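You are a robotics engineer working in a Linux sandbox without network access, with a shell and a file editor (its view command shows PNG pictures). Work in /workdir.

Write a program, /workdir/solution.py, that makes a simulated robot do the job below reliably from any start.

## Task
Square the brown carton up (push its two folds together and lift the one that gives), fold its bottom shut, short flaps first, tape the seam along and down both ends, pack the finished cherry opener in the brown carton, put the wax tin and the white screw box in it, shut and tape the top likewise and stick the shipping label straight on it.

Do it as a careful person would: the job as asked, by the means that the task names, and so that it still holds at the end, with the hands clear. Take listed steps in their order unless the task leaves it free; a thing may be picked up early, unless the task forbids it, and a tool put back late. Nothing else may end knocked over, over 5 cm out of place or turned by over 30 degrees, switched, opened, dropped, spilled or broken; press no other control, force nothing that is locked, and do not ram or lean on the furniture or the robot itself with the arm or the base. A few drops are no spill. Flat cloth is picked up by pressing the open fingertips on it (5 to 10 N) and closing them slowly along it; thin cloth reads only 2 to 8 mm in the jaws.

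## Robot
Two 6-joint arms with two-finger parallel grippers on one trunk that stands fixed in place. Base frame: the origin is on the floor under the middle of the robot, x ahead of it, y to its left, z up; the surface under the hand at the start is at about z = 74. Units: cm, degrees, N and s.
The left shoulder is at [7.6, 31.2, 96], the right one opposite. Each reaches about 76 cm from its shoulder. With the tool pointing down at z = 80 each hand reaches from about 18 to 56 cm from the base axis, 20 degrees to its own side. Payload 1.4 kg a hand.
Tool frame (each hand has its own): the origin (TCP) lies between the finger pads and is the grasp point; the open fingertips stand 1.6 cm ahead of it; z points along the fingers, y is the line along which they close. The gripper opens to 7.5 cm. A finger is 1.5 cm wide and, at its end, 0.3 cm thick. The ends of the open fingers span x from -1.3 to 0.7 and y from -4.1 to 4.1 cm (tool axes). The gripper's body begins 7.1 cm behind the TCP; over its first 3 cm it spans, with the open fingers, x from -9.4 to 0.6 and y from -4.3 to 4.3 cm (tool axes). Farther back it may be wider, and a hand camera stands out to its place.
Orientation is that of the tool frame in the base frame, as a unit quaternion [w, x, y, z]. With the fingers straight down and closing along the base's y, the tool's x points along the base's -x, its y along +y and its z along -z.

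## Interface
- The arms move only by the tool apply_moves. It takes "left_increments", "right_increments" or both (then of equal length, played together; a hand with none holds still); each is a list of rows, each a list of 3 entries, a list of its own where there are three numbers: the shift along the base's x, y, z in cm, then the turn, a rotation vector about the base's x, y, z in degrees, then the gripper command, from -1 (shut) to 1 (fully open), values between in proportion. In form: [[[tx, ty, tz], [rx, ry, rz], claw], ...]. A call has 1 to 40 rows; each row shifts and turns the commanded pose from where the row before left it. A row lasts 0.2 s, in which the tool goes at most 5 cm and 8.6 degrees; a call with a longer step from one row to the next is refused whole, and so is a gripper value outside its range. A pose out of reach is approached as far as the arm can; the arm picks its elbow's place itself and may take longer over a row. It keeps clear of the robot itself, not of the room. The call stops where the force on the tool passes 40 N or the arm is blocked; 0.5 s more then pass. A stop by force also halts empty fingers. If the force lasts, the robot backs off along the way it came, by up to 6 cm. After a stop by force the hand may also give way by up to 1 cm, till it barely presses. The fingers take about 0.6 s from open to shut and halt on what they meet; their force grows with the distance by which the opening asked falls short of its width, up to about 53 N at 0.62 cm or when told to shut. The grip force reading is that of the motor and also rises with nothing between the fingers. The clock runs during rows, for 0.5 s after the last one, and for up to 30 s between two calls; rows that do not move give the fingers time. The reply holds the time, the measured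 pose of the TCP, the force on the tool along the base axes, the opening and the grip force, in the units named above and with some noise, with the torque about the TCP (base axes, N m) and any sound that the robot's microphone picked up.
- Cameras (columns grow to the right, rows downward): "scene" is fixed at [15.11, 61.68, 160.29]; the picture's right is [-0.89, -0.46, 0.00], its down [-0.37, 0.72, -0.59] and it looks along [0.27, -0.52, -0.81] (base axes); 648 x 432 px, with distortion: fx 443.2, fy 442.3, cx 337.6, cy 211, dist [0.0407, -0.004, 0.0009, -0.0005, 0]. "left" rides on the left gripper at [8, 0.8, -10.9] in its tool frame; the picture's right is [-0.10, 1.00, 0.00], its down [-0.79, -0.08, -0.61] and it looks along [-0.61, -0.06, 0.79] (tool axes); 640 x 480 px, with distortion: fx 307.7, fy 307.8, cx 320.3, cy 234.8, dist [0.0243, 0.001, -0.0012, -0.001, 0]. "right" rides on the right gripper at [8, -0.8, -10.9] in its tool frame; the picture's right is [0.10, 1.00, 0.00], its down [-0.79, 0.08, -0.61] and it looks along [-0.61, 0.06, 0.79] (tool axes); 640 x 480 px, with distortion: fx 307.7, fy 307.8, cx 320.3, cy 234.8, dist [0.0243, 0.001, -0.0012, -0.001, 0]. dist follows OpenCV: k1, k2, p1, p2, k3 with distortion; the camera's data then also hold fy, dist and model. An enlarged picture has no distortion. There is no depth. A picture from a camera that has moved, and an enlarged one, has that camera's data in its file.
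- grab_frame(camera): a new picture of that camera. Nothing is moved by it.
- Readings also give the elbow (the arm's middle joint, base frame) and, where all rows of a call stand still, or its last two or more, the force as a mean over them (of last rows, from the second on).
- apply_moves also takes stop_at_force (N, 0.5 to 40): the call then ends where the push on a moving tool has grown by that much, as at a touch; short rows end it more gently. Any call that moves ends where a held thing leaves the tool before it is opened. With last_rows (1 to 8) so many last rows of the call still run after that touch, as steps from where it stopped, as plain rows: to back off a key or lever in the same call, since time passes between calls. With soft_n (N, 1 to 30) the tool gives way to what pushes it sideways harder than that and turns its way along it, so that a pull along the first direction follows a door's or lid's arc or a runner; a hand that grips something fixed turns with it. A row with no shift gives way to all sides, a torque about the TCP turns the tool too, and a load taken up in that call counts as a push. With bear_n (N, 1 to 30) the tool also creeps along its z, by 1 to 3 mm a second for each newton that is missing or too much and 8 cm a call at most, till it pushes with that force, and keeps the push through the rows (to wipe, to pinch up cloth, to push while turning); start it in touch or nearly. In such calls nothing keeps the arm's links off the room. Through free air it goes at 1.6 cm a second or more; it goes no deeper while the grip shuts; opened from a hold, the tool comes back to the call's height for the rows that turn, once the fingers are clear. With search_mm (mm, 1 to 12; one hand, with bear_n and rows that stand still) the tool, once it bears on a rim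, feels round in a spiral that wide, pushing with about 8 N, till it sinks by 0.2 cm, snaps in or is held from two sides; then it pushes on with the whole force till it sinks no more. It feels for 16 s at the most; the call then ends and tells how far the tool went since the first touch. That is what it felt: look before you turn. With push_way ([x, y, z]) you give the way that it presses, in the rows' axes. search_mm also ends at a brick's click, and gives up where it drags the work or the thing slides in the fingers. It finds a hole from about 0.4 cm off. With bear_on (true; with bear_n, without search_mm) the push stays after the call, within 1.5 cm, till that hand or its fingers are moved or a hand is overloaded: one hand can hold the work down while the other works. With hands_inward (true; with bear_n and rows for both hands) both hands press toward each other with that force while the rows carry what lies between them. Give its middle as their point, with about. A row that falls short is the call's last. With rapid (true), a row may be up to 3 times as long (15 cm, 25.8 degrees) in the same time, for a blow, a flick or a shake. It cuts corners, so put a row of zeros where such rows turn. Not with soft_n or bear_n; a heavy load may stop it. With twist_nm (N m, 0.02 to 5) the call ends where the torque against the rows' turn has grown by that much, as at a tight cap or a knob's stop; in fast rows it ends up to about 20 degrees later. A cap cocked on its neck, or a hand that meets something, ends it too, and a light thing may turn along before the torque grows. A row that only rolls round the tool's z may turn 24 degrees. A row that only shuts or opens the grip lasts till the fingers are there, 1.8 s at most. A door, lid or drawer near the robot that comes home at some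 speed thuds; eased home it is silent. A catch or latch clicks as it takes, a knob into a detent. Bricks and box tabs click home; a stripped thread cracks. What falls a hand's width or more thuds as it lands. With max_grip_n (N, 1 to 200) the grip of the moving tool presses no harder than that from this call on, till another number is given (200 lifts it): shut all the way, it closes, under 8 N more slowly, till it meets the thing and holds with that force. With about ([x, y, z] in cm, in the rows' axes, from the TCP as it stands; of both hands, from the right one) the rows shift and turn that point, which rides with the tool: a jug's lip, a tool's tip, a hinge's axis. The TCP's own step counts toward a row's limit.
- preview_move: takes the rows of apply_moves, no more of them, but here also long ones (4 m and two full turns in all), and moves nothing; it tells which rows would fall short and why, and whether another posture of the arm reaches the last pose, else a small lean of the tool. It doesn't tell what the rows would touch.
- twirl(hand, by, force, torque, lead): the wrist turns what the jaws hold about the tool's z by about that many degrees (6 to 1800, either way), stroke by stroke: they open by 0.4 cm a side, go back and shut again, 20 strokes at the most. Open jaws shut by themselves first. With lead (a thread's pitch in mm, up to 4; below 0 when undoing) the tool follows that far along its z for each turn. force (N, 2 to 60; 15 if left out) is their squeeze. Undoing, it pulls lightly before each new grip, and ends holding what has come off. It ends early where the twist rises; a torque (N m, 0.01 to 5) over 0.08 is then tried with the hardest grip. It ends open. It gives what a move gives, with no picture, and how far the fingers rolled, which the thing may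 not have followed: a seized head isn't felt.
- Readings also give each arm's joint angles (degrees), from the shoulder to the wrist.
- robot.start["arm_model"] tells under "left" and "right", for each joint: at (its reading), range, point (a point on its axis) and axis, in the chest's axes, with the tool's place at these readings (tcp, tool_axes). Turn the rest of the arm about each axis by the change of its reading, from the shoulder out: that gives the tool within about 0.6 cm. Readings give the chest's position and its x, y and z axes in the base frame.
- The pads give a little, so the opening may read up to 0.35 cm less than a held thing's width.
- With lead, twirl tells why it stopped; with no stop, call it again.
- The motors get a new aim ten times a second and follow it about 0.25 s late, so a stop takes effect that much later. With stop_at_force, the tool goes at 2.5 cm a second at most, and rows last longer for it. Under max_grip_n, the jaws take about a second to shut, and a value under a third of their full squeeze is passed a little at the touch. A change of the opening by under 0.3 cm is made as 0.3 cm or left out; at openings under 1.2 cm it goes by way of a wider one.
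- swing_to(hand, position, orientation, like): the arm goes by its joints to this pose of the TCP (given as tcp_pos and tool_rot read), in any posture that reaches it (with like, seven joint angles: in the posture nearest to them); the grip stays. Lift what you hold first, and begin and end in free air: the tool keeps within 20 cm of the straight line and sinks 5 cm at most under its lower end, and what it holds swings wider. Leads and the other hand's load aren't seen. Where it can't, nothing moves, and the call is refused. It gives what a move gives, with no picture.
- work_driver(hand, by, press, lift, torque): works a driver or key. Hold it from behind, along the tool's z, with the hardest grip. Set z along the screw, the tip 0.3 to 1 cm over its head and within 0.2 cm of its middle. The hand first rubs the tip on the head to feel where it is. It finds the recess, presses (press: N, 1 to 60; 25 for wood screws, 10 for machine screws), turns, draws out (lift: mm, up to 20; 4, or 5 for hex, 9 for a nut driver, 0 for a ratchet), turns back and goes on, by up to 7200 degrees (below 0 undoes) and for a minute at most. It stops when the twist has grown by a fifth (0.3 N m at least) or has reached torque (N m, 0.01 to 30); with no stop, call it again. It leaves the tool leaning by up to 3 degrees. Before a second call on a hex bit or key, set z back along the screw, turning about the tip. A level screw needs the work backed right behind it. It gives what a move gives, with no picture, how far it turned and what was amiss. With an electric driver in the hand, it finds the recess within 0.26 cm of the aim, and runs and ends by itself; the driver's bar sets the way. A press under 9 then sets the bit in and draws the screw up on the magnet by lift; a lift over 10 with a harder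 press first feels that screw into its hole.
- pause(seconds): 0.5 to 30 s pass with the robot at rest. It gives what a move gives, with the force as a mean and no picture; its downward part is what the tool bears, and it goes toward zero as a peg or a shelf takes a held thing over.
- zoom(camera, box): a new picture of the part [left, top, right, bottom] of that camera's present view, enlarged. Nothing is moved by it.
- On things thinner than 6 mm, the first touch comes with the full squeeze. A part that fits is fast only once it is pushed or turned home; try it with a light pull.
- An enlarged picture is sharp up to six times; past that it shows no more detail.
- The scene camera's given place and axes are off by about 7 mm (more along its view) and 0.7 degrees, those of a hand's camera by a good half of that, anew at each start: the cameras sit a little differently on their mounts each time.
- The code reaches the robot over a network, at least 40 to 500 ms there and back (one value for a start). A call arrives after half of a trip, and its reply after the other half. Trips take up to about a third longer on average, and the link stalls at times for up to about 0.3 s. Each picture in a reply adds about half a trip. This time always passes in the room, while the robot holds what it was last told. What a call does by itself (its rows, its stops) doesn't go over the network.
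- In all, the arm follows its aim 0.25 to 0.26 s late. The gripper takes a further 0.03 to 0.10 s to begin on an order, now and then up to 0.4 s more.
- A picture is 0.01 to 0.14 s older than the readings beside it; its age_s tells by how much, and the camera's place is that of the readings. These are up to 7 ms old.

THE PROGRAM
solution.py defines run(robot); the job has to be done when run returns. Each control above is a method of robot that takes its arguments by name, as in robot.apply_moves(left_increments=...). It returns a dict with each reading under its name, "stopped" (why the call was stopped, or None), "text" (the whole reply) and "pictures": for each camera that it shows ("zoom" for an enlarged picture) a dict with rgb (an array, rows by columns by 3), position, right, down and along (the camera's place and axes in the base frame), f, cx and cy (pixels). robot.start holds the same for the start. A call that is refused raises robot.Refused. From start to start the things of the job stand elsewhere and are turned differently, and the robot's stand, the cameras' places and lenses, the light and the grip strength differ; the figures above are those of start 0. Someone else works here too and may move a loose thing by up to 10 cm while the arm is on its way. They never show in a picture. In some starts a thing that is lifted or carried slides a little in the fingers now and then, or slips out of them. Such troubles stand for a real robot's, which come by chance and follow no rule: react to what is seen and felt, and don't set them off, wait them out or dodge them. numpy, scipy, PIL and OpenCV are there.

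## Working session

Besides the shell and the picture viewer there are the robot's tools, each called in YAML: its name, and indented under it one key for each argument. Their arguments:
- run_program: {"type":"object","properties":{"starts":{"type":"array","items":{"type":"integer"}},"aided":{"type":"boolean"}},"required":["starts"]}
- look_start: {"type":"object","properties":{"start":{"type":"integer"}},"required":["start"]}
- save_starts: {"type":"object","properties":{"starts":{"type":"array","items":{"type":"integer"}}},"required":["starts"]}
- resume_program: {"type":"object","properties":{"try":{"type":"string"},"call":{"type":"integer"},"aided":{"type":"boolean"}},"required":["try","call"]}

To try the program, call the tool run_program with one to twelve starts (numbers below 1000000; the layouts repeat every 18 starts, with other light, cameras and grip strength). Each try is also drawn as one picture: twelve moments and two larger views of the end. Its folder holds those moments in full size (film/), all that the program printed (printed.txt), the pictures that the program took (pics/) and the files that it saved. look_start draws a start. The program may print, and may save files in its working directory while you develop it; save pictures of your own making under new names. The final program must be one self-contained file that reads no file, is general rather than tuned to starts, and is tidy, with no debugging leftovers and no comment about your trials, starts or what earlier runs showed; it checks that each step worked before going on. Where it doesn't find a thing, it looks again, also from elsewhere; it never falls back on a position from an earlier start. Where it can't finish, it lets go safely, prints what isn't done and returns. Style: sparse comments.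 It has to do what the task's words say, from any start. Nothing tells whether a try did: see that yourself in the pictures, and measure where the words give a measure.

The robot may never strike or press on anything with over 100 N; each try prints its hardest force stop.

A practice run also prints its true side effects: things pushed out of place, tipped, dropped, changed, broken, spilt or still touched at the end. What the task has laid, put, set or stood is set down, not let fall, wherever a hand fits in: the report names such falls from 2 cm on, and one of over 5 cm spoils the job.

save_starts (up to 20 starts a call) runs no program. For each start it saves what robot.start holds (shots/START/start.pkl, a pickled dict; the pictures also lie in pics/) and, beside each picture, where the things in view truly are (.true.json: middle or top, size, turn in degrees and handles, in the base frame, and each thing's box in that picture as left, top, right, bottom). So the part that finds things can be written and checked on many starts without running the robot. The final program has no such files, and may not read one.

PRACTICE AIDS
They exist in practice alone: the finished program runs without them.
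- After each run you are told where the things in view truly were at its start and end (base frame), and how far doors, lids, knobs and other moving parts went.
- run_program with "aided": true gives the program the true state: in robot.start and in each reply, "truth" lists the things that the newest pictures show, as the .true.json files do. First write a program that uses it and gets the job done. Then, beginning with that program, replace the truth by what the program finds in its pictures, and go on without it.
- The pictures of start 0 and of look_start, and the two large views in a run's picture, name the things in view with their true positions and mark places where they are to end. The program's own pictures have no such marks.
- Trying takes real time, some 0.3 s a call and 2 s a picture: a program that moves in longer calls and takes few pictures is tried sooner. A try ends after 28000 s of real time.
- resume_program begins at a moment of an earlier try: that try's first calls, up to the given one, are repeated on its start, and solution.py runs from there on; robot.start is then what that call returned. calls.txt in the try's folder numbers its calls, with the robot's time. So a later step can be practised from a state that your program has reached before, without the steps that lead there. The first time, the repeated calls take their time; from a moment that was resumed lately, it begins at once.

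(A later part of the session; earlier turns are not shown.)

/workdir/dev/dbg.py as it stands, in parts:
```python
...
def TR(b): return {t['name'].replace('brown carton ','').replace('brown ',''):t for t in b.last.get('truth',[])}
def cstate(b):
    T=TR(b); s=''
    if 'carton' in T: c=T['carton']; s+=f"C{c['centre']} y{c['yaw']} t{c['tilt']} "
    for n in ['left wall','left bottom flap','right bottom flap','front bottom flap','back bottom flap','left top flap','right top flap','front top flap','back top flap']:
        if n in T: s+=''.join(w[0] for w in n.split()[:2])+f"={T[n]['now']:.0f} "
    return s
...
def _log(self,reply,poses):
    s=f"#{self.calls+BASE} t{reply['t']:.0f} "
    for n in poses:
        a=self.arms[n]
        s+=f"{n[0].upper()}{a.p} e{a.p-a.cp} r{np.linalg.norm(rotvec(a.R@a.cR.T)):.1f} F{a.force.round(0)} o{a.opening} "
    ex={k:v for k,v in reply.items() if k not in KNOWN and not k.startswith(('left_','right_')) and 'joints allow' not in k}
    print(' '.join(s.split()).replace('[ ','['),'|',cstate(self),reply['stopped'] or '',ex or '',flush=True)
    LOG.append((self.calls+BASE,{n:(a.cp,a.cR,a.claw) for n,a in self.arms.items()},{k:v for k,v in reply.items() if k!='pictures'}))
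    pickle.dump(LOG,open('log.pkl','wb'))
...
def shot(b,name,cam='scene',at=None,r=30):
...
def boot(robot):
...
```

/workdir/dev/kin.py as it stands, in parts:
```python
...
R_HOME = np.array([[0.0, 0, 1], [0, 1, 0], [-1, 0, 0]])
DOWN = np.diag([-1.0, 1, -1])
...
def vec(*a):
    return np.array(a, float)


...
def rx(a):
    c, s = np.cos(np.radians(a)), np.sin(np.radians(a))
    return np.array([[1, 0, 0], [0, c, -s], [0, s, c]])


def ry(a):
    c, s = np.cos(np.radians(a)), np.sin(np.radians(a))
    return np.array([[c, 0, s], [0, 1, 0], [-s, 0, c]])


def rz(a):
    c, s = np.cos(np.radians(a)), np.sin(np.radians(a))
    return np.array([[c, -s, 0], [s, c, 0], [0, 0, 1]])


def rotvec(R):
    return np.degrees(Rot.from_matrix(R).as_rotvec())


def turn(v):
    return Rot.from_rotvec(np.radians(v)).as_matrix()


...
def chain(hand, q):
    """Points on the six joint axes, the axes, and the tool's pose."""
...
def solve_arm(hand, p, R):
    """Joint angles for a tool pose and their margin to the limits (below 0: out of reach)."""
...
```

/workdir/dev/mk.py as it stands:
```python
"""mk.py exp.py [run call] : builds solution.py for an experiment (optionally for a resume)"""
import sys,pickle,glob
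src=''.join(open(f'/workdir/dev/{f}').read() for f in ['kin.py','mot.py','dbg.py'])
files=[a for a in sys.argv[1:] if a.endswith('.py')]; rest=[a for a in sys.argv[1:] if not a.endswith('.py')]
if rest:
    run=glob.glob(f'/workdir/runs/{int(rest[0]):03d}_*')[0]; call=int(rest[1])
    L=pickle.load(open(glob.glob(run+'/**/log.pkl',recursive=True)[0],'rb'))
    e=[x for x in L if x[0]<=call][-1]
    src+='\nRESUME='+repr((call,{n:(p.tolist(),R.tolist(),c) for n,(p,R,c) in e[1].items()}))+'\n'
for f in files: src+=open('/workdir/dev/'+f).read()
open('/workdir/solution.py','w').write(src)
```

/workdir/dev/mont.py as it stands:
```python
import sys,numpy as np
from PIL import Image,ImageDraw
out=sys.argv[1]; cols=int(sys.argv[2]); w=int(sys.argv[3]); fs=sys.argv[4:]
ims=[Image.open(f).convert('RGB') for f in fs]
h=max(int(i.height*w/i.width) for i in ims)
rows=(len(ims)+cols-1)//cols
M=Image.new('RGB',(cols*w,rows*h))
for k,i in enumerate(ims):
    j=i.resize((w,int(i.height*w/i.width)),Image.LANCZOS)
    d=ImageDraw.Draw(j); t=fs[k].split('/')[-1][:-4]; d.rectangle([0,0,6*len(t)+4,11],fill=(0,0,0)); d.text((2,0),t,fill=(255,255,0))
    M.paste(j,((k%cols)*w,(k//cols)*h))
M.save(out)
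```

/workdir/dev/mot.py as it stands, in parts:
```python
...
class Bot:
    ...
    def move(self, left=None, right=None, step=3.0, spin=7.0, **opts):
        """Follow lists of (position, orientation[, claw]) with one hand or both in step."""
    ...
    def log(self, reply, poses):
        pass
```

View /workdir/dev/m.png

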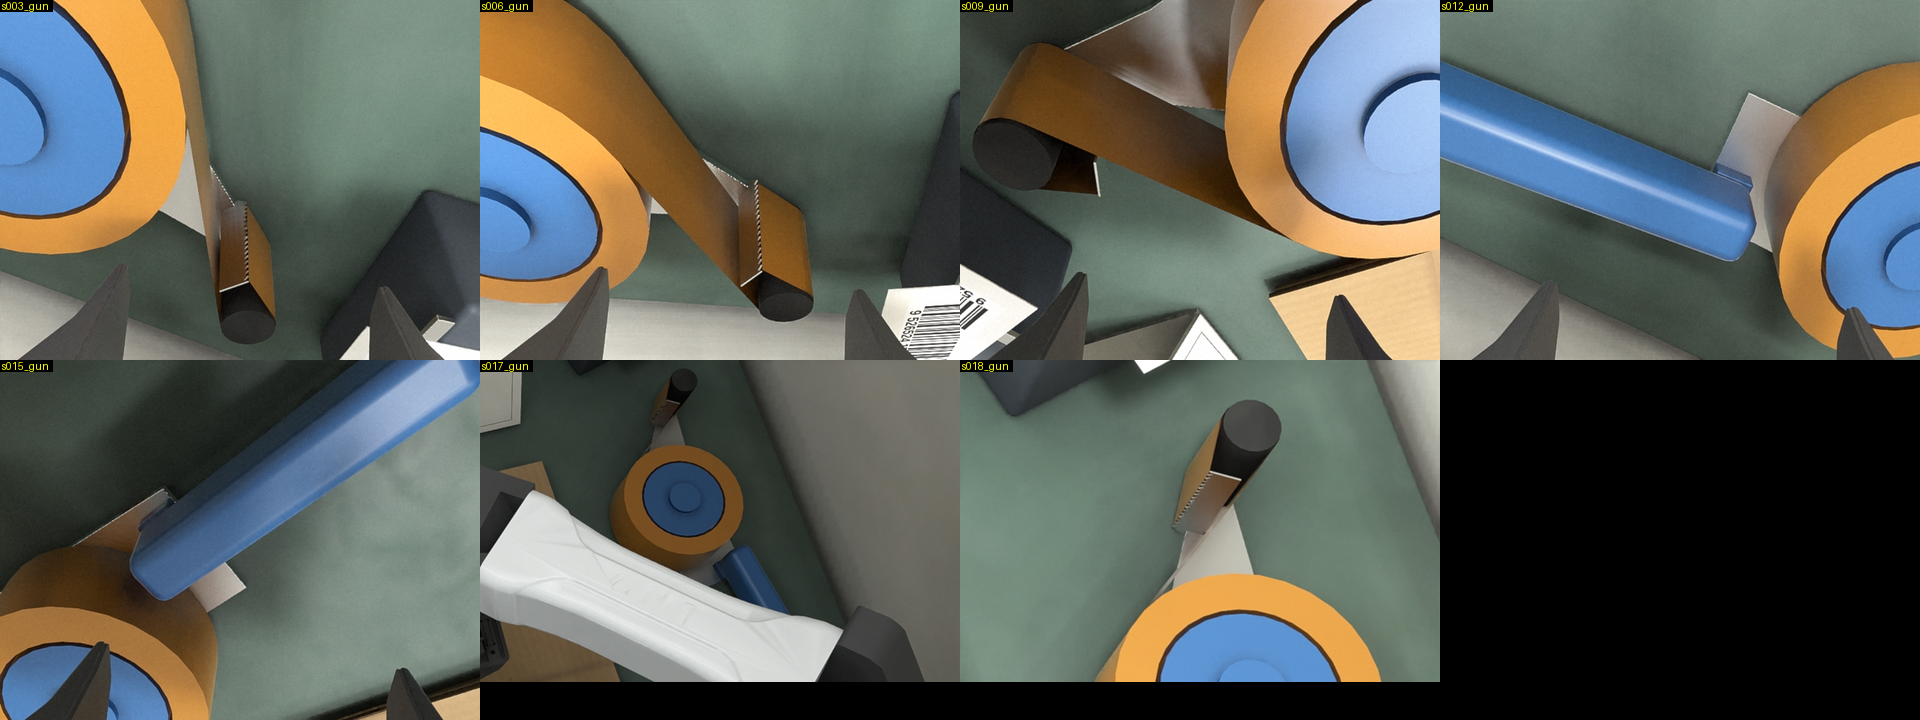

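```bash
cd /workdir; cat > dev/exp2.py <<'E'
TIP=vec(-0.3,0,1.6)
def tip(p,R,c=None):
    return (np.array(p)-R@TIP,R) if c is None else (np.array(p)-R@TIP,R,c)
def run(robot):
    b=boot(robot)
    T=TR(b); C=np.array(T['carton']['centre']);C[2]=74; Y=rz(T['carton']['yaw']+90)
    W=lambda u,v,z: C+Y@vec(u,v,z)
    Rv=rz(-75)@ry(35)@R_HOME
    b.move(left=[(vec(38,22,98),DOWN),(vec(40,10,97),Rv)],right=[(vec(38,-6,88),DOWN)])
    shot(b,'grip','left',vec(41,-6,95),13)
    b.move(right=[(vec(38,-6,88),DOWN,-1)]*4+[(vec(42,-9,88),rz(100)@DOWN)])
    shot(b,'grip','left',vec(42,-7,95),13)
    RL=lambda a: Y@rx(-a)@DOWN
    RR=lambda a: Y@rx(a)@DOWN
    b.move(left=[tip(W(0,16.5,15),RL(10),-1),tip(W(0,16.5,3),RL(10))],right=[tip(W(0,-33,15),RR(20),-1),tip(W(0,-33,3),RR(20))])
    shot(b,'all')
    for z in [1,0.5,0,-0.3]:
        b.move(left=[tip(W(0,16.5,z),RL(10))],right=[tip(W(0,-33,z),RR(20))],step=0.5)
    z=-0.1
    for d in [1,0.5,0.2,0,-0.3,-0.6]:
        b.move(left=[tip(W(0,15.3+d,z),RL(10))],right=[tip(W(0,-31.7-d,z),RR(20))],step=0.3)
    shot(b,'all')
    for a in [5,10,15,25,40,60,75,90]:
        r=16.4-min(a/15,1)*1.0-0.3; s,c=np.sin(np.radians(a)),np.cos(np.radians(a))
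        b.move(left=[tip(W(0,15.0,0.1),RL(10+a/3))],right=[tip(W(0,-15-r*c-0.4*s,r*s),RR(20+a/3))],step=0.8)
    shot(b,'all')
    b.move(right=[tip(W(0,-25,14),RR(50))],step=1)
    b.move(right=[tip(W(0,-33,14),RR(50))],step=1)
    b.move(right=[tip(W(0,-33,14),RR(50))]*15,step=1)
    shot(b,'all')
E
python3 dev/mk.py exp2.py; cat > dev/last.sh <<'E'
#!/bin/bash
# last.sh [cols width pattern]
cd /workdir; R=$(ls -d runs/* | tail -1); cut -c1-260 $R/printed.txt | tail -${N:-70}; F=$(ls $R/${3:-s[0-9]*}.png 2>/dev/null); [ -n "$F" ] && python3 dev/mont.py dev/m.png ${1:-3} ${2:-520} $F; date
E
chmod +x dev/last.sh; cat >> dev/dbg.py <<'E'
import atexit
def _quiet(): print(' '*2500)
atexit.register(_quiet)
E
python3 dev/mk.py exp2.py
```

```text
(no output)
```

run_program:
  starts: [9]
  aided: true

```text
start 9: the program ran to its end; ended at 56 s after 32 calls; force stops 0; side effects: carton is still touched; picture: runs/007_start9/film.png
truly, at the start (base frame, cm): brown carton middle [39.5, 12.2, 74.2], turned -90.0 degrees; finished cherry opener middle [39.0, 39.0, 76.0], turned 180.0 degrees; brown carton inside top [34.0, 12.2, 82.6], turned -90.0 degrees; wax tin middle [60.0, 28.4, 75.1], turned 12.0 degrees; white screw box middle [68.7, 40.5, 75.0], turned -148.0 degrees; shipping label middle [64.5, -29.0, 81.5], turned -90.0 degrees; brown carton back bottom flap middle [29.2, -4.2, 75.1], turned to 0.0 degrees (shut 90.0, open 0.0); brown carton back wall middle [39.5, -4.2, 75.1], turned to 178.0 degrees (shut 90.0, open 0.0); brown carton front bottom flap middle [29.2, 12.2, 74.2], turned to 0.0 degrees (shut 90.0, open 0.0); brown carton back top flap middle [49.8, -4.2, 75.1], turned to 0.0 degrees (shut 90.0, open 0.0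); brown carton left bottom flap middle [29.6, 19.0, 74.9], turned to 0.0 degrees (shut 90.0, open 0.0); wax rag middle [53.5, 69.3, 90.1], its own corners [[42.7, 79.8, 90.1], [42.8, 59.1, 90.1], [63.7, 59.1, 90.1], [63.6, 79.9, 90.1]], 100% lying open; brown carton left wall middle [39.5, 19.0, 74.9], turned to 2.0 degrees (shut 90.0, open 0.0); brown carton front top flap middle [49.8, 12.2, 74.2], turned to 0.0 degrees (shut 90.0, open 0.0); blue tape gun middle [40.4, -32.6, 76.9], turned 10.0 degrees; brown carton left top flap middle [49.4, 19.0, 74.9], turned to 0.0 degrees (shut 90.0, open 0.0)
truly, at the end (base frame, cm): finished cherry opener middle [39.0, 39.0, 76.0], turned 180.0 degrees; brown carton inside top [34.6, 13.3, 82.6], turned -92.0 degrees; wax tin middle [60.0, 28.4, 75.1], turned 12.0 degrees; white screw box middle [68.7, 40.5, 75.0], turned -148.0 degrees; shipping label middle [64.5, -29.0, 81.5], turned -90.0 degrees; brown carton left wall middle [40.2, 20.3, 77.0], turned to 17.6 degrees (shut 90.0, open 0.0); brown carton left bottom flap middle [30.4, 20.6, 77.0], turned to 0.0 degrees (shut 90.0, open 0.0); brown carton left top flap middle [50.1, 20.0, 77.0], turned to 0.0 degrees (shut 90.0, open 0.0); blue tape gun middle [40.4, -32.6, 76.9], turned 10.0 degrees; brown carton right wall middle [39.4, -9.8, 76.7], turned to 17.6 degrees (shut 90.0, open 0.0); brown carton front bottom flap middle [29.8, 13.4, 74.2], turned to 0.7 degrees (shut 90.0, open 0.0); brown carton front top flap middle [50.3, 12.8, 74.2], turned to 0.3 degrees (shut 90.0, open 0.0); brown carton right top flap middle [49.3, -10.1, 76.7], turned to -0.1 degrees (shut 90.0, open 0.0); brown carton right bottom flap middle [29.5, -9.5, 76.7], turned to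 -0.1 degrees (shut 90.0, open 0.0); brown carton back wall middle [39.6, -2.6, 79.5], turned to 162.4 degrees (shut 90.0, open 0.0); brown carton back top flap middle [49.8, -2.9, 79.5], turned to 0.0 degrees (shut 90.0, open 0.0)
truly, parts that move: brown carton back bottom flap turns from 90 (shut) to 0 (open) degrees: 0 at the start, 0 to 0 on the way, 0 at the end; brown carton back wall turns from 90 (shut) to 0 (open) degrees: 178 at the start, 112.1 to 178 on the way, 162.4 at the end; brown carton front bottom flap turns from 90 (shut) to 0 (open) degrees: 0 at the start, 0 to 0.8 on the way, 0.7 at the end; brown carton back top flap turns from 90 (shut) to 0 (open) degrees: 0 at the start, 0 to 0 on the way, 0 at the end; brown carton left bottom flap turns from 90 (shut) to 0 (open) degrees: 0 at the start, 0 to 0 on the way, 0 at the end; brown carton left wall turns from 90 (shut) to 0 (open) degrees: 2 at the start, 2 to 67.9 on the way, 17.6 at the end; brown carton front top flap turns from 90 (shut) to 0 (open) degrees: 0 at the start, 0 to 0.3 on the way, 0.3 at the end; brown carton left top flap turns from 90 (shut) to 0 (open) degrees: 0 at the start, 0 to 0 on the way, 0 at the end
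```

```bash
cd /workdir; dev/last.sh
```

```text
#1 t6 L[39.9 10. 97.2] e[-0.1 -0. 0.2] r0.3 F[0. 0. 0.] o7.5 R[37.9 -6. 88.1] e[-0.1 0. 0.1] r0.2 F[-2. 0. -1.] o7.5 | C[39.5, 12.2, 74.2] y-90.0 t0 lw=2 lb=0 fb=0 bb=0 lt=0 ft=0 bt=0   
#4 t13 R[42. -9.2 87.8] e[0. -0.2 -0.2] r0.8 F[-4. -2. 0.] o0.0 | lw=2 lb=0 fb=0 bb=0 lt=0 ft=0 bt=0   
#7 t19 L[39.3 28.9 78.8] e[0.1 -0.1 0.2] r0.5 F[3. -1. -0.] o0.0 R[39.3 -21.4 78.7] e[0.1 -0. 0.2] r0.6 F[-2. 1. 1.] o0.0 | lw=2 lb=0 fb=0 bb=0 lt=0 ft=0 bt=0   
#9 t21 L[39.3 29. 76.8] e[0.1 0. 0.2] r0.4 F[-0. -0. 0.] o0.0 R[39.2 -21.3 76.7] e[0. 0. 0.2] r0.5 F[-0. 0. 1.] o0.0 | lw=2 lb=0 fb=0 bb=0 lt=0 ft=0 bt=0   
#10 t22 L[39.3 29. 76.2] e[0.1 -0. 0.2] r0.4 F[-1. 1. 0.] o0.0 R[39.3 -21.3 76.3] e[0.1 0. 0.3] r0.5 F[0. -0. -0.] o0.0 | lw=2 lb=0 fb=0 bb=0 lt=0 ft=0 bt=0   
#11 t23 L[39.3 29. 75.8] e[0.1 0. 0.2] r0.5 F[0. -0. 1.] o0.0 R[39.3 -21.3 75.7] e[0.1 0. 0.2] r0.5 F[-1. -1. 1.] o0.0 | lw=2 lb=0 fb=0 bb=0 lt=0 ft=0 bt=0   
#12 t24 L[39.3 29. 75.6] e[0.1 -0. 0.3] r0.5 F[-0. 0. 2.] o0.0 R[39.3 -21.3 75.7] e[0.1 0. 0.5] r0.5 F[-2. -0. 2.] o0.0 | lw=2 lb=0 fb=0 bb=0 lt=0 ft=0 bt=0   
#13 t26 L[39.3 28.8 75.6] e[0.1 0.1 0.1] r0.4 F[0. -0. 0.] o0.0 R[39.3 -21.2 75.8] e[0.1 -0.1 0.4] r0.5 F[-0. 1. 0.] o0.0 | lw=2 lb=0 fb=0 bb=0 lt=0 ft=0 bt=0   
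#14 t27 L[39.3 28.4 75.6] e[0.1 0.1 0.1] r0.4 F[1. -0. -0.] o0.0 R[39.2 -20.9 75.8] e[0. -0.3 0.4] r0.5 F[-2. -2. 2.] o0.0 | lw=2 lb=0 fb=0 bb=0 lt=0 ft=0 bt=0   
#15 t28 L[39.3 28.2 75.6] e[0.1 0.3 0.1] r0.3 F[-2. 1. 1.] o0.0 R[39.2 -20.8 75.8] e[0. -0.6 0.4] r0.8 F[-0. -3. 2.] o0.0 | lw=2 lb=0 fb=0 bb=0 lt=0 ft=0 bt=0   
#16 t29 L[39.3 28.2 75.6] e[0.1 0.5 0.1] r0.5 F[2. 2. 1.] o0.0 R[39.2 -20.9 75.7] e[0. -0.8 0.3] r1.0 F[-1. -4. 3.] o0.0 | lw=2 lb=0 fb=0 bb=0 lt=0 ft=0 bt=0   
#17 t30 L[39.3 28.1 75.6] e[0.1 0.6 0.1] r0.8 F[1. 2. 4.] o0.0 R[39.2 -20.8 75.7] e[0. -1.1 0.3] r1.5 F[-1. -5. 4.] o0.0 | lw=2 lb=0 fb=0 bb=0 lt=0 ft=0 bt=0   
#18 t31 L[39.2 27.5 75.6] e[0. 0.3 0.1] r0.9 F[1. -0. 0.] o0.0 R[39.2 -20.2 75.8] e[-0. -0.8 0.4] r1.6 F[-0. -1. 1.] o0.0 | lw=2 lb=0 fb=0 bb=0 lt=0 ft=0 bt=0   
#20 t33 L[39.2 27.8 75.7] e[-0. 0.3 -0. ] r1.0 F[-2. 0. -1.] o0.0 R[38.9 -19.4 76.1] e[-0.3 -0.3 -0.7] r1.6 F[0. -1. -2.] o0.0 | lw=2 lb=0 fb=0 bb=0 lt=0 ft=0 bt=0   
#21 t34 L[39.2 28.1 75.6] e[0. 0.5 -0. ] r1.2 F[-4. 2. -0.] o0.0 R[39. -19.2 77.5] e[-0.2 -0.5 -0.6] r1.8 F[2. -1. -2.] o0.0 | lw=2 lb=0 fb=0 bb=0 lt=0 ft=0 bt=0   
#22 t36 L[39.3 28.2 75.7] e[0.1 0.6 0. ] r1.8 F[-1. 1. -0.] o0.0 R[39.1 -18.9 78.7] e[-0.1 -0.7 -0.7] r2.2 F[0. -1. -1.] o0.0 | lw=2 lb=0 fb=0 bb=0 lt=0 ft=0 bt=0   
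#23 t37 L[39.3 28.6 75.6] e[0.1 0.9 -0. ] r2.5 F[-3. -0. 1.] o0.0 R[39. -18.4 81. ] e[-0.2 -0.9 -0.7] r2.7 F[0. -3. -2.] o0.0 | lw=2 lb=0 fb=0 bb=0 lt=0 ft=0 bt=0   
#24 t39 L[39.4 29.1 75.6] e[0.2 1.3 0. ] r2.9 F[1. 3. 1.] o0.0 R[39.1 -17.5 83.8] e[-0.1 -2. -1.2] r5.2 F[-0. -4. -2.] o0.0 | lw=2 lb=0 fb=-0 bb=0 lt=0 ft=0 bt=0   
#25 t41 L[39.5 30.2 75.6] e[0.2 2.2 0.1] r4.7 F[-3. 5. 4.] o0.0 R[39.3 -15.7 86.5] e[0.1 -4. -1.8] r9.8 F[4. -12. 1.] o0.0 | lw=2 lb=0 fb=-0 bb=0 lt=0 ft=-0 bt=0   
#26 t43 L[39.6 31.2 75.6] e[0.4 3.1 0.2] r6.7 F[-2. 9. 6.] o0.0 R[39.6 -14.4 87.1] e[0.4 -6.2 -2.7] r14.6 F[-1. -19. 3.] o0.0 | lw=2 lb=0 fb=0 bb=0 lt=0 ft=-0 bt=0   
#27 t45 L[39.9 31. 75.5] e[0.7 2.8 0.2] r5.9 F[-1. 11. 13.] o0.0 R[39.3 -5.2 89.8] e[0.1 -0.8 -0.3] r2.1 F[3. -2. 1.] o0.0 | lw=68 lb=0 fb=1 bb=0 lt=0 ft=0 bt=-0   
#29 t49 R[39.1 -14. 88.8] e[-0.1 0. -0.2] r1.0 F[-2. -0. -1.] o0.0 | C[40.0, 13.2, 75.8] y-92.0 t6 lw=38 lb=0 rb=-0 fb=1 bb=0 lt=0 rt=-0 bt=0   
#30 t51 R[39.1 -21.9 89.1] e[-0.1 0.2 0.1] r0.4 F[-3. 2. 0.] o0.0 | C[40.0, 13.1, 74.2] y-92.0 t0 lw=18 lb=0 rb=-0 fb=1 lt=0 rt=-0 bt=0   
#31 t55 R[39.2 -21.9 89.1] e[-0. 0.2 0.1] r0.4 F[-1. 1. 0.] o0.0 | C[40.0, 13.1, 74.2] y-92.0 t0 lw=18 lb=0 rb=-0 fb=1 lt=0 rt=-0 bt=0   
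                                                                                                                                                                                                                                                                    
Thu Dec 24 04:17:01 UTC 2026
```

View /workdir/dev/m.png

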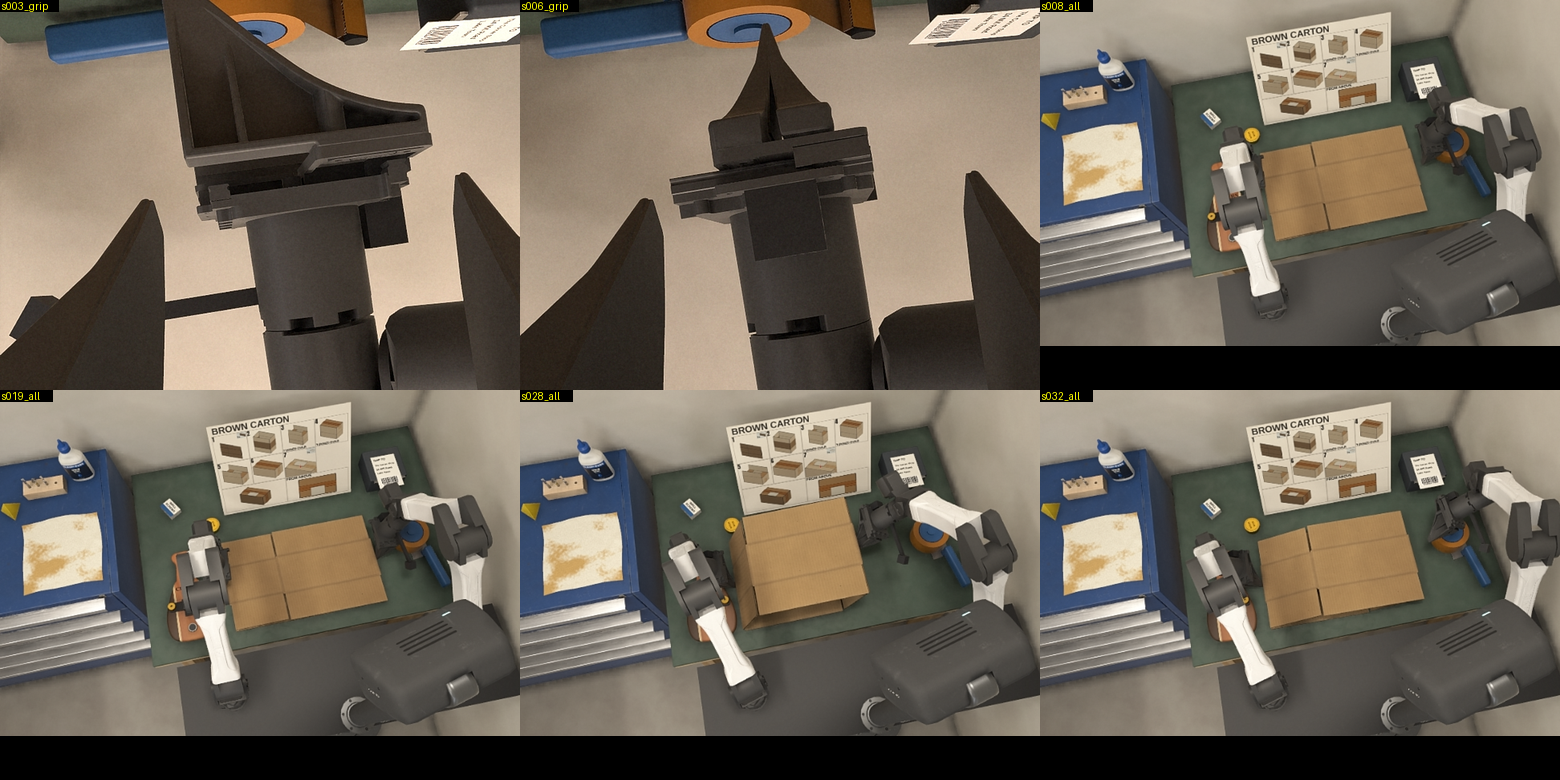

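```bash
cd /workdir; ls runs/007_start9/film; python3 - <<'E'
from PIL import Image
import glob,numpy as np
fs=sorted(glob.glob('runs/007_start9/film/*.png'))[6:]
ims=[np.array(Image.open(f).convert('RGB').crop((190,110,600,350)).resize((615,360))) for f in fs]
Image.fromarray(np.vstack([np.hstack(ims[:3]),np.hstack(ims[3:6])])).save('dev/m.png')
E
```

```text
00_0s.png
01_6s.png
02_13s.png
03_19s.png
04_24s.png
05_30s.png
06_31s.png
07_37s.png
08_43s.png
09_51s.png
10_55s.png
11_56s.png
```

View /workdir/dev/m.png

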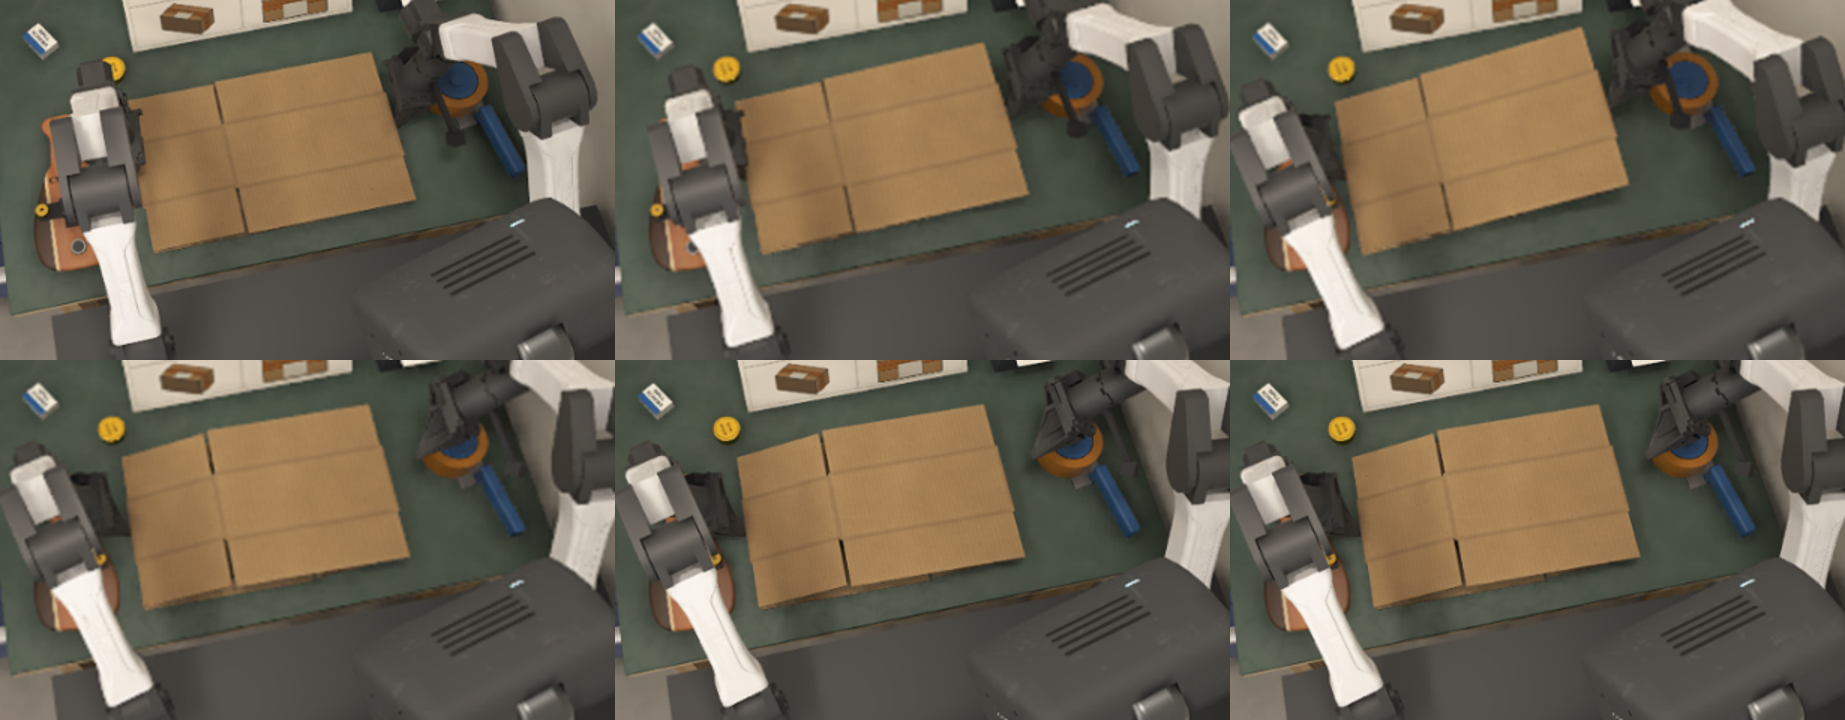

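```bash
cd /workdir; cat > dev/com.py <<'E'
TIP=vec(-0.3,0,1.6)
def tip(p,R,c=None):
    return (np.array(p)-R@TIP,R) if c is None else (np.array(p)-R@TIP,R,c)
def track(b,left=None,right=None,gain=1.0,zfree=(),**kw):
    w={}
    for n,t in (('left',left),('right',right)):
        if t is None: continue
        a=b.arms[n]
        dp=(a.cp-a.p)*gain; dr=rotvec(a.cR@a.R.T)*gain
        p=t[0]+dp; R=turn(dr)@t[1]
        w[n]=[(p,R)+tuple(t[2:])]
    return b.move(**w,**kw)
def peek(b):
    rep=b.robot.grab_frame(camera='scene'); b.calls+=1
    b.last=dict(b.last,truth=rep['truth']); print('    ->',cstate(b))
E
sed -i "s/,'|',cstate(self),reply/,reply/" dev/dbg.py; sed -i "s/^    nm=f\"s{b.calls/    print('    ->',b.calls+BASE,name,cstate(b))\n    nm=f\"s{b.calls/" dev/dbg.py
cat > dev/exp2.py <<'E'
def run(robot):
    b=boot(robot)
    T=TR(b); C=np.array(T['carton']['centre']);C[2]=74; Y=rz(T['carton']['yaw']+90)
    W=lambda u,v,z: C+Y@vec(u,v,z)
    RL=lambda a: Y@rx(-a)@DOWN
    RR=lambda a: Y@rx(a)@DOWN
    b.move(left=[tip(W(-8,16.5,22),RL(10),-1),tip(W(0,16.5,15),RL(10),-1),tip(W(0,16.5,3),RL(10))],right=[tip(W(0,-33,15),RR(20),-1),tip(W(0,-33,3),RR(20))])
    z=-0.2
    b.move(left=[tip(W(0,16.5,z),RL(10)),tip(W(0,14,z),RL(10))],right=[tip(W(0,-33,z),RR(20)),tip(W(0,-30.5,z),RR(20))],step=0.6)
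    for a in [8,16,24,32,40,50,60,70,80,90,100,110,120,120,120]:
        r=16.4-min(a/15,1)*1.0-0.3; s,c=np.sin(np.radians(a)),np.cos(np.radians(a))
        sh=-12*min(1,(1-c))
        zl=(b.L.p+b.L.R@TIP)[2]-74+0.1*(b.L.force[2]-2)
        track(b,left=tip(W(0,15.3+sh,zl),RL(10+a*0.43)),right=tip(W(0,sh-15-r*c-0.4*s,r*s),RR(20+min(a,90)/3)),step=0.8,gain=0.9)
        peek(b)
    shot(b,'all','scene',W(0,-10,8),35)
    for a in [110,100,90,80,70,60,50]:
        s,c=np.sin(np.radians(a)),np.cos(np.radians(a))
        track(b,right=tip(W(0,sh-15-r*c-0.4*s,r*s),RR(50)),step=0.8,gain=0.8)
        peek(b)
    shot(b,'all','scene',W(0,-10,8),35)
    robot.pause(seconds=10); b.calls+=1
    peek(b)
E
python3 dev/mk.py com.py exp2.py
```

```text
(no output)
```

run_program:
  starts: [9]
  aided: true

```text
start 9: the program ran to its end; ended at 68 s after 50 calls; force stops 1, the hardest at 42 N; side effects: none; picture: runs/008_start9/film.png
truly, at the start (base frame, cm): brown carton middle [39.5, 12.2, 74.2], turned -90.0 degrees; finished cherry opener middle [39.0, 39.0, 76.0], turned 180.0 degrees; brown carton inside top [34.0, 12.2, 82.6], turned -90.0 degrees; wax tin middle [60.0, 28.4, 75.1], turned 12.0 degrees; white screw box middle [68.7, 40.5, 75.0], turned -148.0 degrees; shipping label middle [64.5, -29.0, 81.5], turned -90.0 degrees; brown carton back bottom flap middle [29.2, -4.2, 75.1], turned to 0.0 degrees (shut 90.0, open 0.0); brown carton back wall middle [39.5, -4.2, 75.1], turned to 178.0 degrees (shut 90.0, open 0.0); brown carton front bottom flap middle [29.2, 12.2, 74.2], turned to 0.0 degrees (shut 90.0, open 0.0); brown carton back top flap middle [49.8, -4.2, 75.1], turned to 0.0 degrees (shut 90.0, open 0.0); brown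 carton left bottom flap middle [29.6, 19.0, 74.9], turned to 0.0 degrees (shut 90.0, open 0.0); wax rag middle [53.5, 69.3, 90.1], its own corners [[42.7, 79.8, 90.1], [42.8, 59.1, 90.1], [63.7, 59.1, 90.1], [63.6, 79.9, 90.1]], 100% lying open; brown carton left wall middle [39.5, 19.0, 74.9], turned to 2.0 degrees (shut 90.0, open 0.0); brown carton front top flap middle [49.8, 12.2, 74.2], turned to 0.0 degrees (shut 90.0, open 0.0); blue tape gun middle [40.4, -32.6, 76.9], turned 10.0 degrees; brown carton left top flap middle [49.4, 19.0, 74.9], turned to 0.0 degrees (shut 90.0, open 0.0)
truly, at the end (base frame, cm): brown carton middle [39.5, 0.0, 74.2], turned -87.0 degrees; finished cherry opener middle [39.0, 39.0, 76.0], turned 180.0 degrees; brown carton inside top [34.1, -0.3, 82.6], turned -87.0 degrees; wax tin middle [60.0, 28.4, 75.1], turned 12.0 degrees; white screw box middle [68.7, 40.5, 75.0], turned -148.0 degrees; shipping label middle [64.5, -29.0, 81.5], turned -90.0 degrees; brown carton left wall middle [39.2, 6.7, 74.9], turned to 2.0 degrees (shut 90.0, open 0.0); brown carton right wall middle [40.9, -23.3, 74.5], turned to 2.0 degrees (shut 90.0, open 0.0); brown carton left top flap middle [49.0, 7.3, 74.8], turned to 0.1 degrees (shut 90.0, open 0.0); brown carton left bottom flap middle [29.3, 6.2, 74.8], turned to 0.0 degrees (shut 90.0, open 0.0); brown carton back wall middle [40.5, -16.5, 75.1], turned to 178.0 degrees (shut 90.0, open 0.0); brown carton right bottom flap middle [31.0, -23.8, 74.5], turned to 0.0 degrees (shut 90.0, open 0.0); blue tape gun middle [40.6, -37.5, 76.9], turned -3.0 degrees; brown carton right top flap middle [50.7, -22.7, 74.5], turned to -0.1 degrees (shut 90.0, open 0.0); brown carton back bottom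 flap middle [30.2, -17.1, 75.1], turned to 0.3 degrees (shut 90.0, open 0.0); brown carton back top flap middle [50.7, -15.9, 75.1], turned to 0.5 degrees (shut 90.0, open 0.0)
truly, parts that move: brown carton back bottom flap turns from 90 (shut) to 0 (open) degrees: 0 at the start, 0 to 0.3 on the way, 0.3 at the end; brown carton back wall turns from 90 (shut) to 0 (open) degrees: 178 at the start, 178 to 178 on the way, 178 at the end; brown carton front bottom flap turns from 90 (shut) to 0 (open) degrees: 0 at the start, 0 to 0.1 on the way, 0 at the end; brown carton back top flap turns from 90 (shut) to 0 (open) degrees: 0 at the start, 0 to 0.5 on the way, 0.5 at the end; brown carton left bottom flap turns from 90 (shut) to 0 (open) degrees: 0 at the start, 0 to 0 on the way, 0 at the end; brown carton left wall turns from 90 (shut) to 0 (open) degrees: 2 at the start, 2 to 2 on the way, 2 at the end; brown carton front top flap turns from 90 (shut) to 0 (open) degrees: 0 at the start, 0 to 0 on the way, -0 at the end; brown carton left top flap turns from 90 (shut) to 0 (open) degrees: 0 at the start, 0 to 0.1 on the way, 0.1 at the end
```

```bash
cd /workdir; dev/last.sh 2 600
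```

```text
#1 t5 L[39.4 29.1 78.8] e[0.2 0.1 0.2] r0.5 F[2. 1. 0.] o0.0 R[39.2 -21.4 78.7] e[0. -0. 0.2] r0.3 F[-1. 1. -0.] o0.0  
#2 t8 L[39.4 27.6 75.6] e[0.2 1.1 0.2] r1.9 F[1. 4. 4.] o0.0 R[39.3 -20.9 75.7] e[0.1 -2.1 0.4] r3.3 F[-0. -6. 8.] o0.0  
#3 t9 L[39.3 28. 75.6] e[0.3 1.3 0.1] r3.2 F[-3. 1. 1.] o0.0 R[38.7 -18.9 76.2] e[-0.4 -1.8 -1. ] r4.4 F[1. -3. -1.] o0.0  
    -> C[39.4, 12.8, 74.3] y-91.0 t0 lw=2 lb=0 fb=0 bb=0 lt=0 ft=0 bt=0 
#5 t12 L[39.4 28.1 75.6] e[0.4 1.8 0.1] r4.1 F[0. 3. 3.] o0.0 R[39.3 -18.8 79.4] e[-0.3 -1.8 -1.1] r4.7 F[-1. -3. -1.] o0.0  
    -> C[39.6, 12.8, 75.3] y-90.0 t4 lw=2 lb=0 fb=0 bb=0 lt=0 ft=0 bt=0 
#7 t14 L[39.4 28.1 75.6] e[0.6 2.7 0.1] r6.2 F[-1. 6. 3.] o0.0 R[39.2 -18.7 81.4] e[-0.2 -1.8 -1.2] r4.8 F[-3. -4. -0.] o0.0  
    -> C[39.6, 12.9, 76.0] y-90.0 t7 lw=2 lb=0 fb=0 bb=0 lt=0 ft=0 bt=0 
#9 t16 L[39.4 27.9 75.6] e[0.7 4. 0. ] r9.5 F[2. 12. 5.] o0.0 R[39.3 -18.6 83.3] e[-0.1 -1.8 -1.2] r4.9 F[-3. -4. -1.] o0.0  
    -> C[39.7, 12.9, 76.6] y-90.0 t9 lw=2 lb=0 fb=0 bb=0 lt=0 ft=0 bt=0 
#11 t18 L[39.5 27.5 75.6] e[1. 5.7 -0.2] r13.0 F[-4. 16. 10.] o0.0 R[39.4 -18.7 84.9] e[0. -2. -1.2] r5.2 F[-4. -5. 0.] o0.0  
    -> C[39.8, 12.6, 77.1] y-90.0 t11 lw=2 lb=0 fb=0 bb=0 lt=0 ft=0 bt=0 
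#13 t20 L[40. 26.5 75.6] e[1.7 7.6 -0.9] r18.0 F[-2. 21. 9.] o0.0 R[39.3 -19.3 86.5] e[0.1 -3. -1.4] r7.0 F[0. -10. 1.] o0.0  
    -> C[40.1, 11.8, 77.7] y-91.0 t13 lw=2 lb=0 fb=0 bb=0 lt=0 ft=0 bt=0 
#15 t23 L[40.2 26.9 76. ] e[0. 0. 0.] r0.0 F[0. 1. 1.] o0.0 R[39.2 -19.9 87.2] e[0. 0. 0.] r0.0 F[0. -0. 0.] o0.0 stopped in row 5 (left hand): the force on the tool passed its limit at 42 N (the readings are from after the stop); the commanded pose is now the
    -> C[40.1, 10.4, 74.2] y-91.0 t0 lw=2 lb=0 fb=0 bb=0 lt=0 ft=-0 bt=0 
#17 t26 L[39.5 20.4 75.5] e[0.2 -0.2 -0.2] r1.4 F[0. 1. 1.] o0.0 R[39.2 -16.8 89.5] e[0. 0.6 0.2] r1.8 F[1. -1. -0.] o0.0  {'stops so far': '1, the hardest at 42 N'}
    -> C[39.8, 4.4, 74.2] y-89.0 t0 lw=2 lb=0 fb=0 bb=0 lt=0 ft=-0 bt=0 
#19 t28 L[39.5 19.4 75.4] e[0.5 0.5 -0.2] r2.1 F[1. 8. 4.] o0.0 R[39.3 -16.7 90. ] e[0.1 0.7 0.2] r1.8 F[1. -0. 0.] o0.0  {'stops so far': '1, the hardest at 42 N'}
    -> C[39.9, 3.4, 74.2] y-88.0 t0 lw=2 lb=0 fb=0 bb=0 lt=0 ft=-0 bt=0 
#21 t30 L[39.2 16.2 75.3] e[0.5 -0.1 -0.4] r1.8 F[0. 3. 3.] o0.0 R[39.1 -16.4 90.2] e[0. 0.7 0.2] r1.8 F[-5. 1. -1.] o0.0  {'stops so far': '1, the hardest at 42 N'}
    -> C[39.6, 0.0, 74.2] y-87.0 t0 lw=2 lb=0 fb=0 bb=0 lt=0 ft=-0 bt=0 
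#23 t32 L[39.1 16.3 75.2] e[0.3 -0.5 -0.4] r2.5 F[-1. 1. 1.] o0.0 R[39.3 -13.8 89.9] e[0.1 0.7 0.2] r2.3 F[2. 0. -0.] o0.0  {'stops so far': '1, the hardest at 42 N'}
    -> C[39.6, 0.0, 74.2] y-87.0 t0 lw=2 lb=0 fb=0 bb=0 lt=0 ft=-0 bt=0 
#25 t34 L[39. 16.5 75.1] e[0. -0.8 -0.3] r2.8 F[-1. -1. 1.] o0.0 R[39.1 -11.1 89.2] e[0.1 0.7 0.2] r2.7 F[1. 0. -1.] o0.0  {'stops so far': '1, the hardest at 42 N'}
    -> C[39.5, 0.0, 74.2] y-87.0 t0 lw=2 lb=0 fb=0 bb=0 lt=0 ft=-0 bt=0 
#27 t36 L[39. 16.7 75. ] e[-0.2 -1. -0.1] r3.4 F[-0. -0. 1.] o0.0 R[39.3 -8.7 88.4] e[0.2 0.8 0.5] r2.3 F[4. 0. 0.] o0.0  {'stops so far': '1, the hardest at 42 N'}
    -> C[39.5, 0.0, 74.2] y-87.0 t0 lw=2 lb=0 fb=0 bb=0 lt=0 ft=-0 bt=0 
#29 t38 L[39. 16.7 75. ] e[-0.3 -1.1 -0. ] r3.9 F[-2. -1. 2.] o0.0 R[39.1 -8.9 88. ] e[0.1 0.6 0.3] r2.2 F[-5. 1. 0.] o0.0  {'stops so far': '1, the hardest at 42 N'}
    -> C[39.5, 0.0, 74.2] y-87.0 t0 lw=2 lb=0 fb=0 bb=0 lt=0 ft=-0 bt=0 
#31 t40 L[39.1 16.8 75.1] e[-0.4 -1.1 0. ] r4.3 F[3. 1. -1.] o0.0 R[39.2 -8.7 88.1] e[0.1 0.6 0.2] r2.0 F[-3. -0. -0.] o0.0  {'stops so far': '1, the hardest at 42 N'}
    -> C[39.5, 0.0, 74.2] y-87.0 t0 lw=2 lb=0 fb=0 bb=0 lt=0 ft=-0 bt=0 
    -> 33 all C[39.5, 0.0, 74.2] y-87.0 t0 lw=2 lb=0 fb=0 bb=0 lt=0 ft=-0 bt=0 
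#34 t43 R[39. -11. 88.8] e[-0.1 0.7 -0.3] r2.0 F[-2. 0. -1.] o0.0  {'stops so far': '1, the hardest at 42 N'}
    -> C[39.5, 0.0, 74.2] y-87.0 t0 lw=2 lb=0 fb=0 bb=0 lt=0 ft=-0 bt=0 
#36 t45 R[39.3 -13.6 90. ] e[-0. 0.8 -0.1] r2.1 F[0. -0. -0.] o0.0  {'stops so far': '1, the hardest at 42 N'}
    -> C[39.5, 0.0, 74.2] y-87.0 t0 lw=2 lb=0 fb=0 bb=0 lt=0 ft=-0 bt=0 
#38 t47 R[39.3 -16.2 90.3] e[0.1 0.8 0.2] r2.1 F[4. -0. -0.] o0.0  {'stops so far': '1, the hardest at 42 N'}
    -> C[39.5, 0.0, 74.2] y-87.0 t0 lw=2 lb=0 fb=0 bb=0 lt=0 ft=-0 bt=0 
#40 t49 R[39.1 -18.9 90. ] e[-0. 0.8 0.3] r2.2 F[-1. -0. 0.] o0.0  {'stops so far': '1, the hardest at 42 N'}
    -> C[39.5, 0.0, 74.2] y-87.0 t0 lw=2 lb=0 fb=0 bb=0 lt=0 ft=-0 bt=0 
#42 t51 R[39.3 -21.3 89.4] e[0. 0.9 0.4] r2.5 F[-4. 3. 0.] o0.0  {'stops so far': '1, the hardest at 42 N'}
    -> C[39.5, 0.0, 74.2] y-87.0 t0 lw=2 lb=0 fb=0 bb=0 lt=0 ft=-0 bt=0 
#44 t53 R[39.3 -23.8 88.2] e[0.1 0.8 0.5] r2.6 F[-1. 1. 0.] o0.0  {'stops so far': '1, the hardest at 42 N'}
    -> C[39.5, 0.0, 74.2] y-87.0 t0 lw=2 lb=0 fb=0 bb=0 lt=0 ft=-0 bt=0 
#46 t56 R[39.3 -25.9 86.7] e[0.2 0.8 0.5] r2.3 F[-0. 1. -1.] o0.0  {'stops so far': '1, the hardest at 42 N'}
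    -> C[39.5, 0.0, 74.2] y-87.0 t0 lw=2 lb=0 fb=0 bb=0 lt=0 ft=-0 bt=0 
    -> 48 all C[39.5, 0.0, 74.2] y-87.0 t0 lw=2 lb=0 fb=0 bb=0 lt=0 ft=-0 bt=0 
    -> C[39.5, 0.0, 74.2] y-87.0 t0 lw=2 lb=0 fb=0 bb=0 lt=0 ft=-0 bt=0 
                                                                                                                                                                                                                                                                    
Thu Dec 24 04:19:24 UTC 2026
```

View /workdir/dev/m.png

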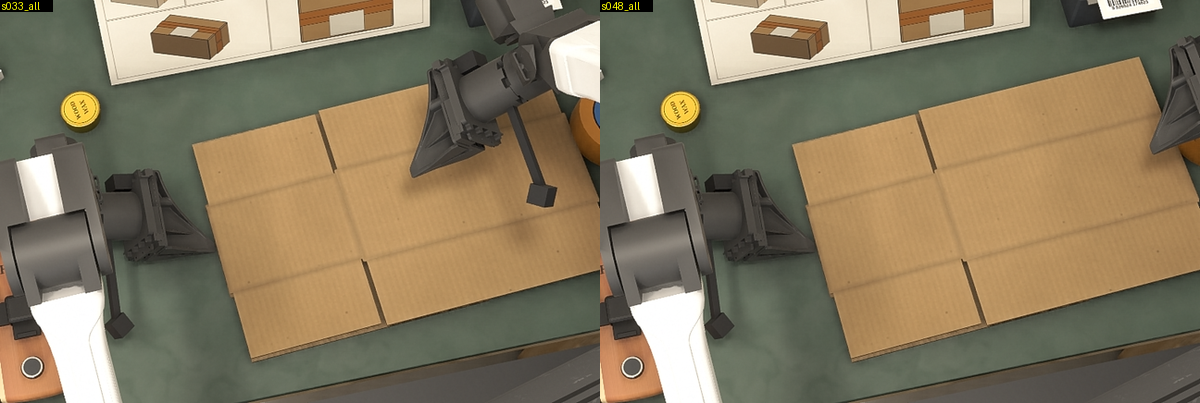

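```bash
cd /workdir; cat > dev/fitk.py <<'E'
import pickle,sys; sys.path.insert(0,'dev')
from kin import *
np.set_printoptions(precision=2,suppress=True,linewidth=160)
def quat(q): return Rot.from_quat([q[1], q[2], q[3], q[0]]).as_matrix()
X=[];Y=[]
for run in ['007_start9','008_start9']:
  for c,cmd,r in pickle.load(open(f'runs/{run}/log.pkl','rb')):
    if r['stopped']: print(r['stopped']); break
    for n in cmd:
        q,_=solve_arm(n,np.array(r[n+'_tcp_pos']),quat(r[n+'_tool_rot'])); qc,_=solve_arm(n,*cmd[n][:2])
        P,A,t,R=chain(n,q)
        tau=np.cross(A,(t-P)/100)@np.array(r[n+'_force'])+A@np.array(r[n+'_torque'])
        X.append(np.radians(q-qc));Y.append(tau)
        if c in(1,13): print(n,q,r[n+'_joint angles'])
X=np.array(X);Y=np.array(Y)
for j in range(6):
    k=np.polyfit(X[:,j],Y[:,j],1); print(j,k,np.std(Y[:,j]-np.polyval(k,X[:,j])),np.abs(Y[:,j]).max())
E
python3 dev/fitk.py
```

```text
left [-16.76   2.92 114.85  25.03 -43.99  42.81] [16.8, 2.9, 0.0, 114.8, 25.1, 46.0, -42.9]
right [33.43 38.96 74.77 66.14  0.19 33.43] [33.4, 39.0, 0.0, 74.7, 66.2, 89.8, 33.4]
left [  2.67  39.74 106.02  34.37 -10.1    2.79] [-2.7, 39.7, 0.0, 106.1, 34.2, 79.9, -2.8]
right [  4.93  40.33 106.69  30.88  19.59   5.17] [4.9, 40.4, 0.0, 106.6, 31.0, 70.4, 5.1]
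left [  2.87  35.65 104.1   40.54  -9.75   3.24] [-2.9, 35.6, 0.0, 104.1, 40.5, 80.3, -3.2]
right [  4.46  36.25 105.64  36.23  19.84   4.9 ] [4.5, 36.3, 0.0, 105.6, 36.2, 70.2, 5.0]
left [  5.6   42.23 105.17  32.94 -25.62   5.21] [-5.6, 42.3, 0.0, 105.1, 33.0, 64.3, -5.3]
right [  1.96  29.02 101.72  47.31  34.39   3.17] [2.0, 29.0, 0.0, 101.7, 47.3, 55.7, 3.2]
stopped in row 5 (left hand): the force on the tool passed its limit at 42 N (the readings are from after the stop); the commanded pose is now the measured one
0 [76.8  -0.03] 0.34538246176250925 7.047300000000002
1 [57.48  0.06] 0.5940408710688693 4.359162205449003
2 [50.14 -0.03] 0.6324635199123458 2.0874307378965224
3 [6.11 0.15] 0.36932339506782974 1.0041291199861158
4 [ 9.66 -0.02] 0.14863530127604066 2.8510407509367988
5 [ 9.27 -0.02] 0.06024691334714284 0.698841293535822
```

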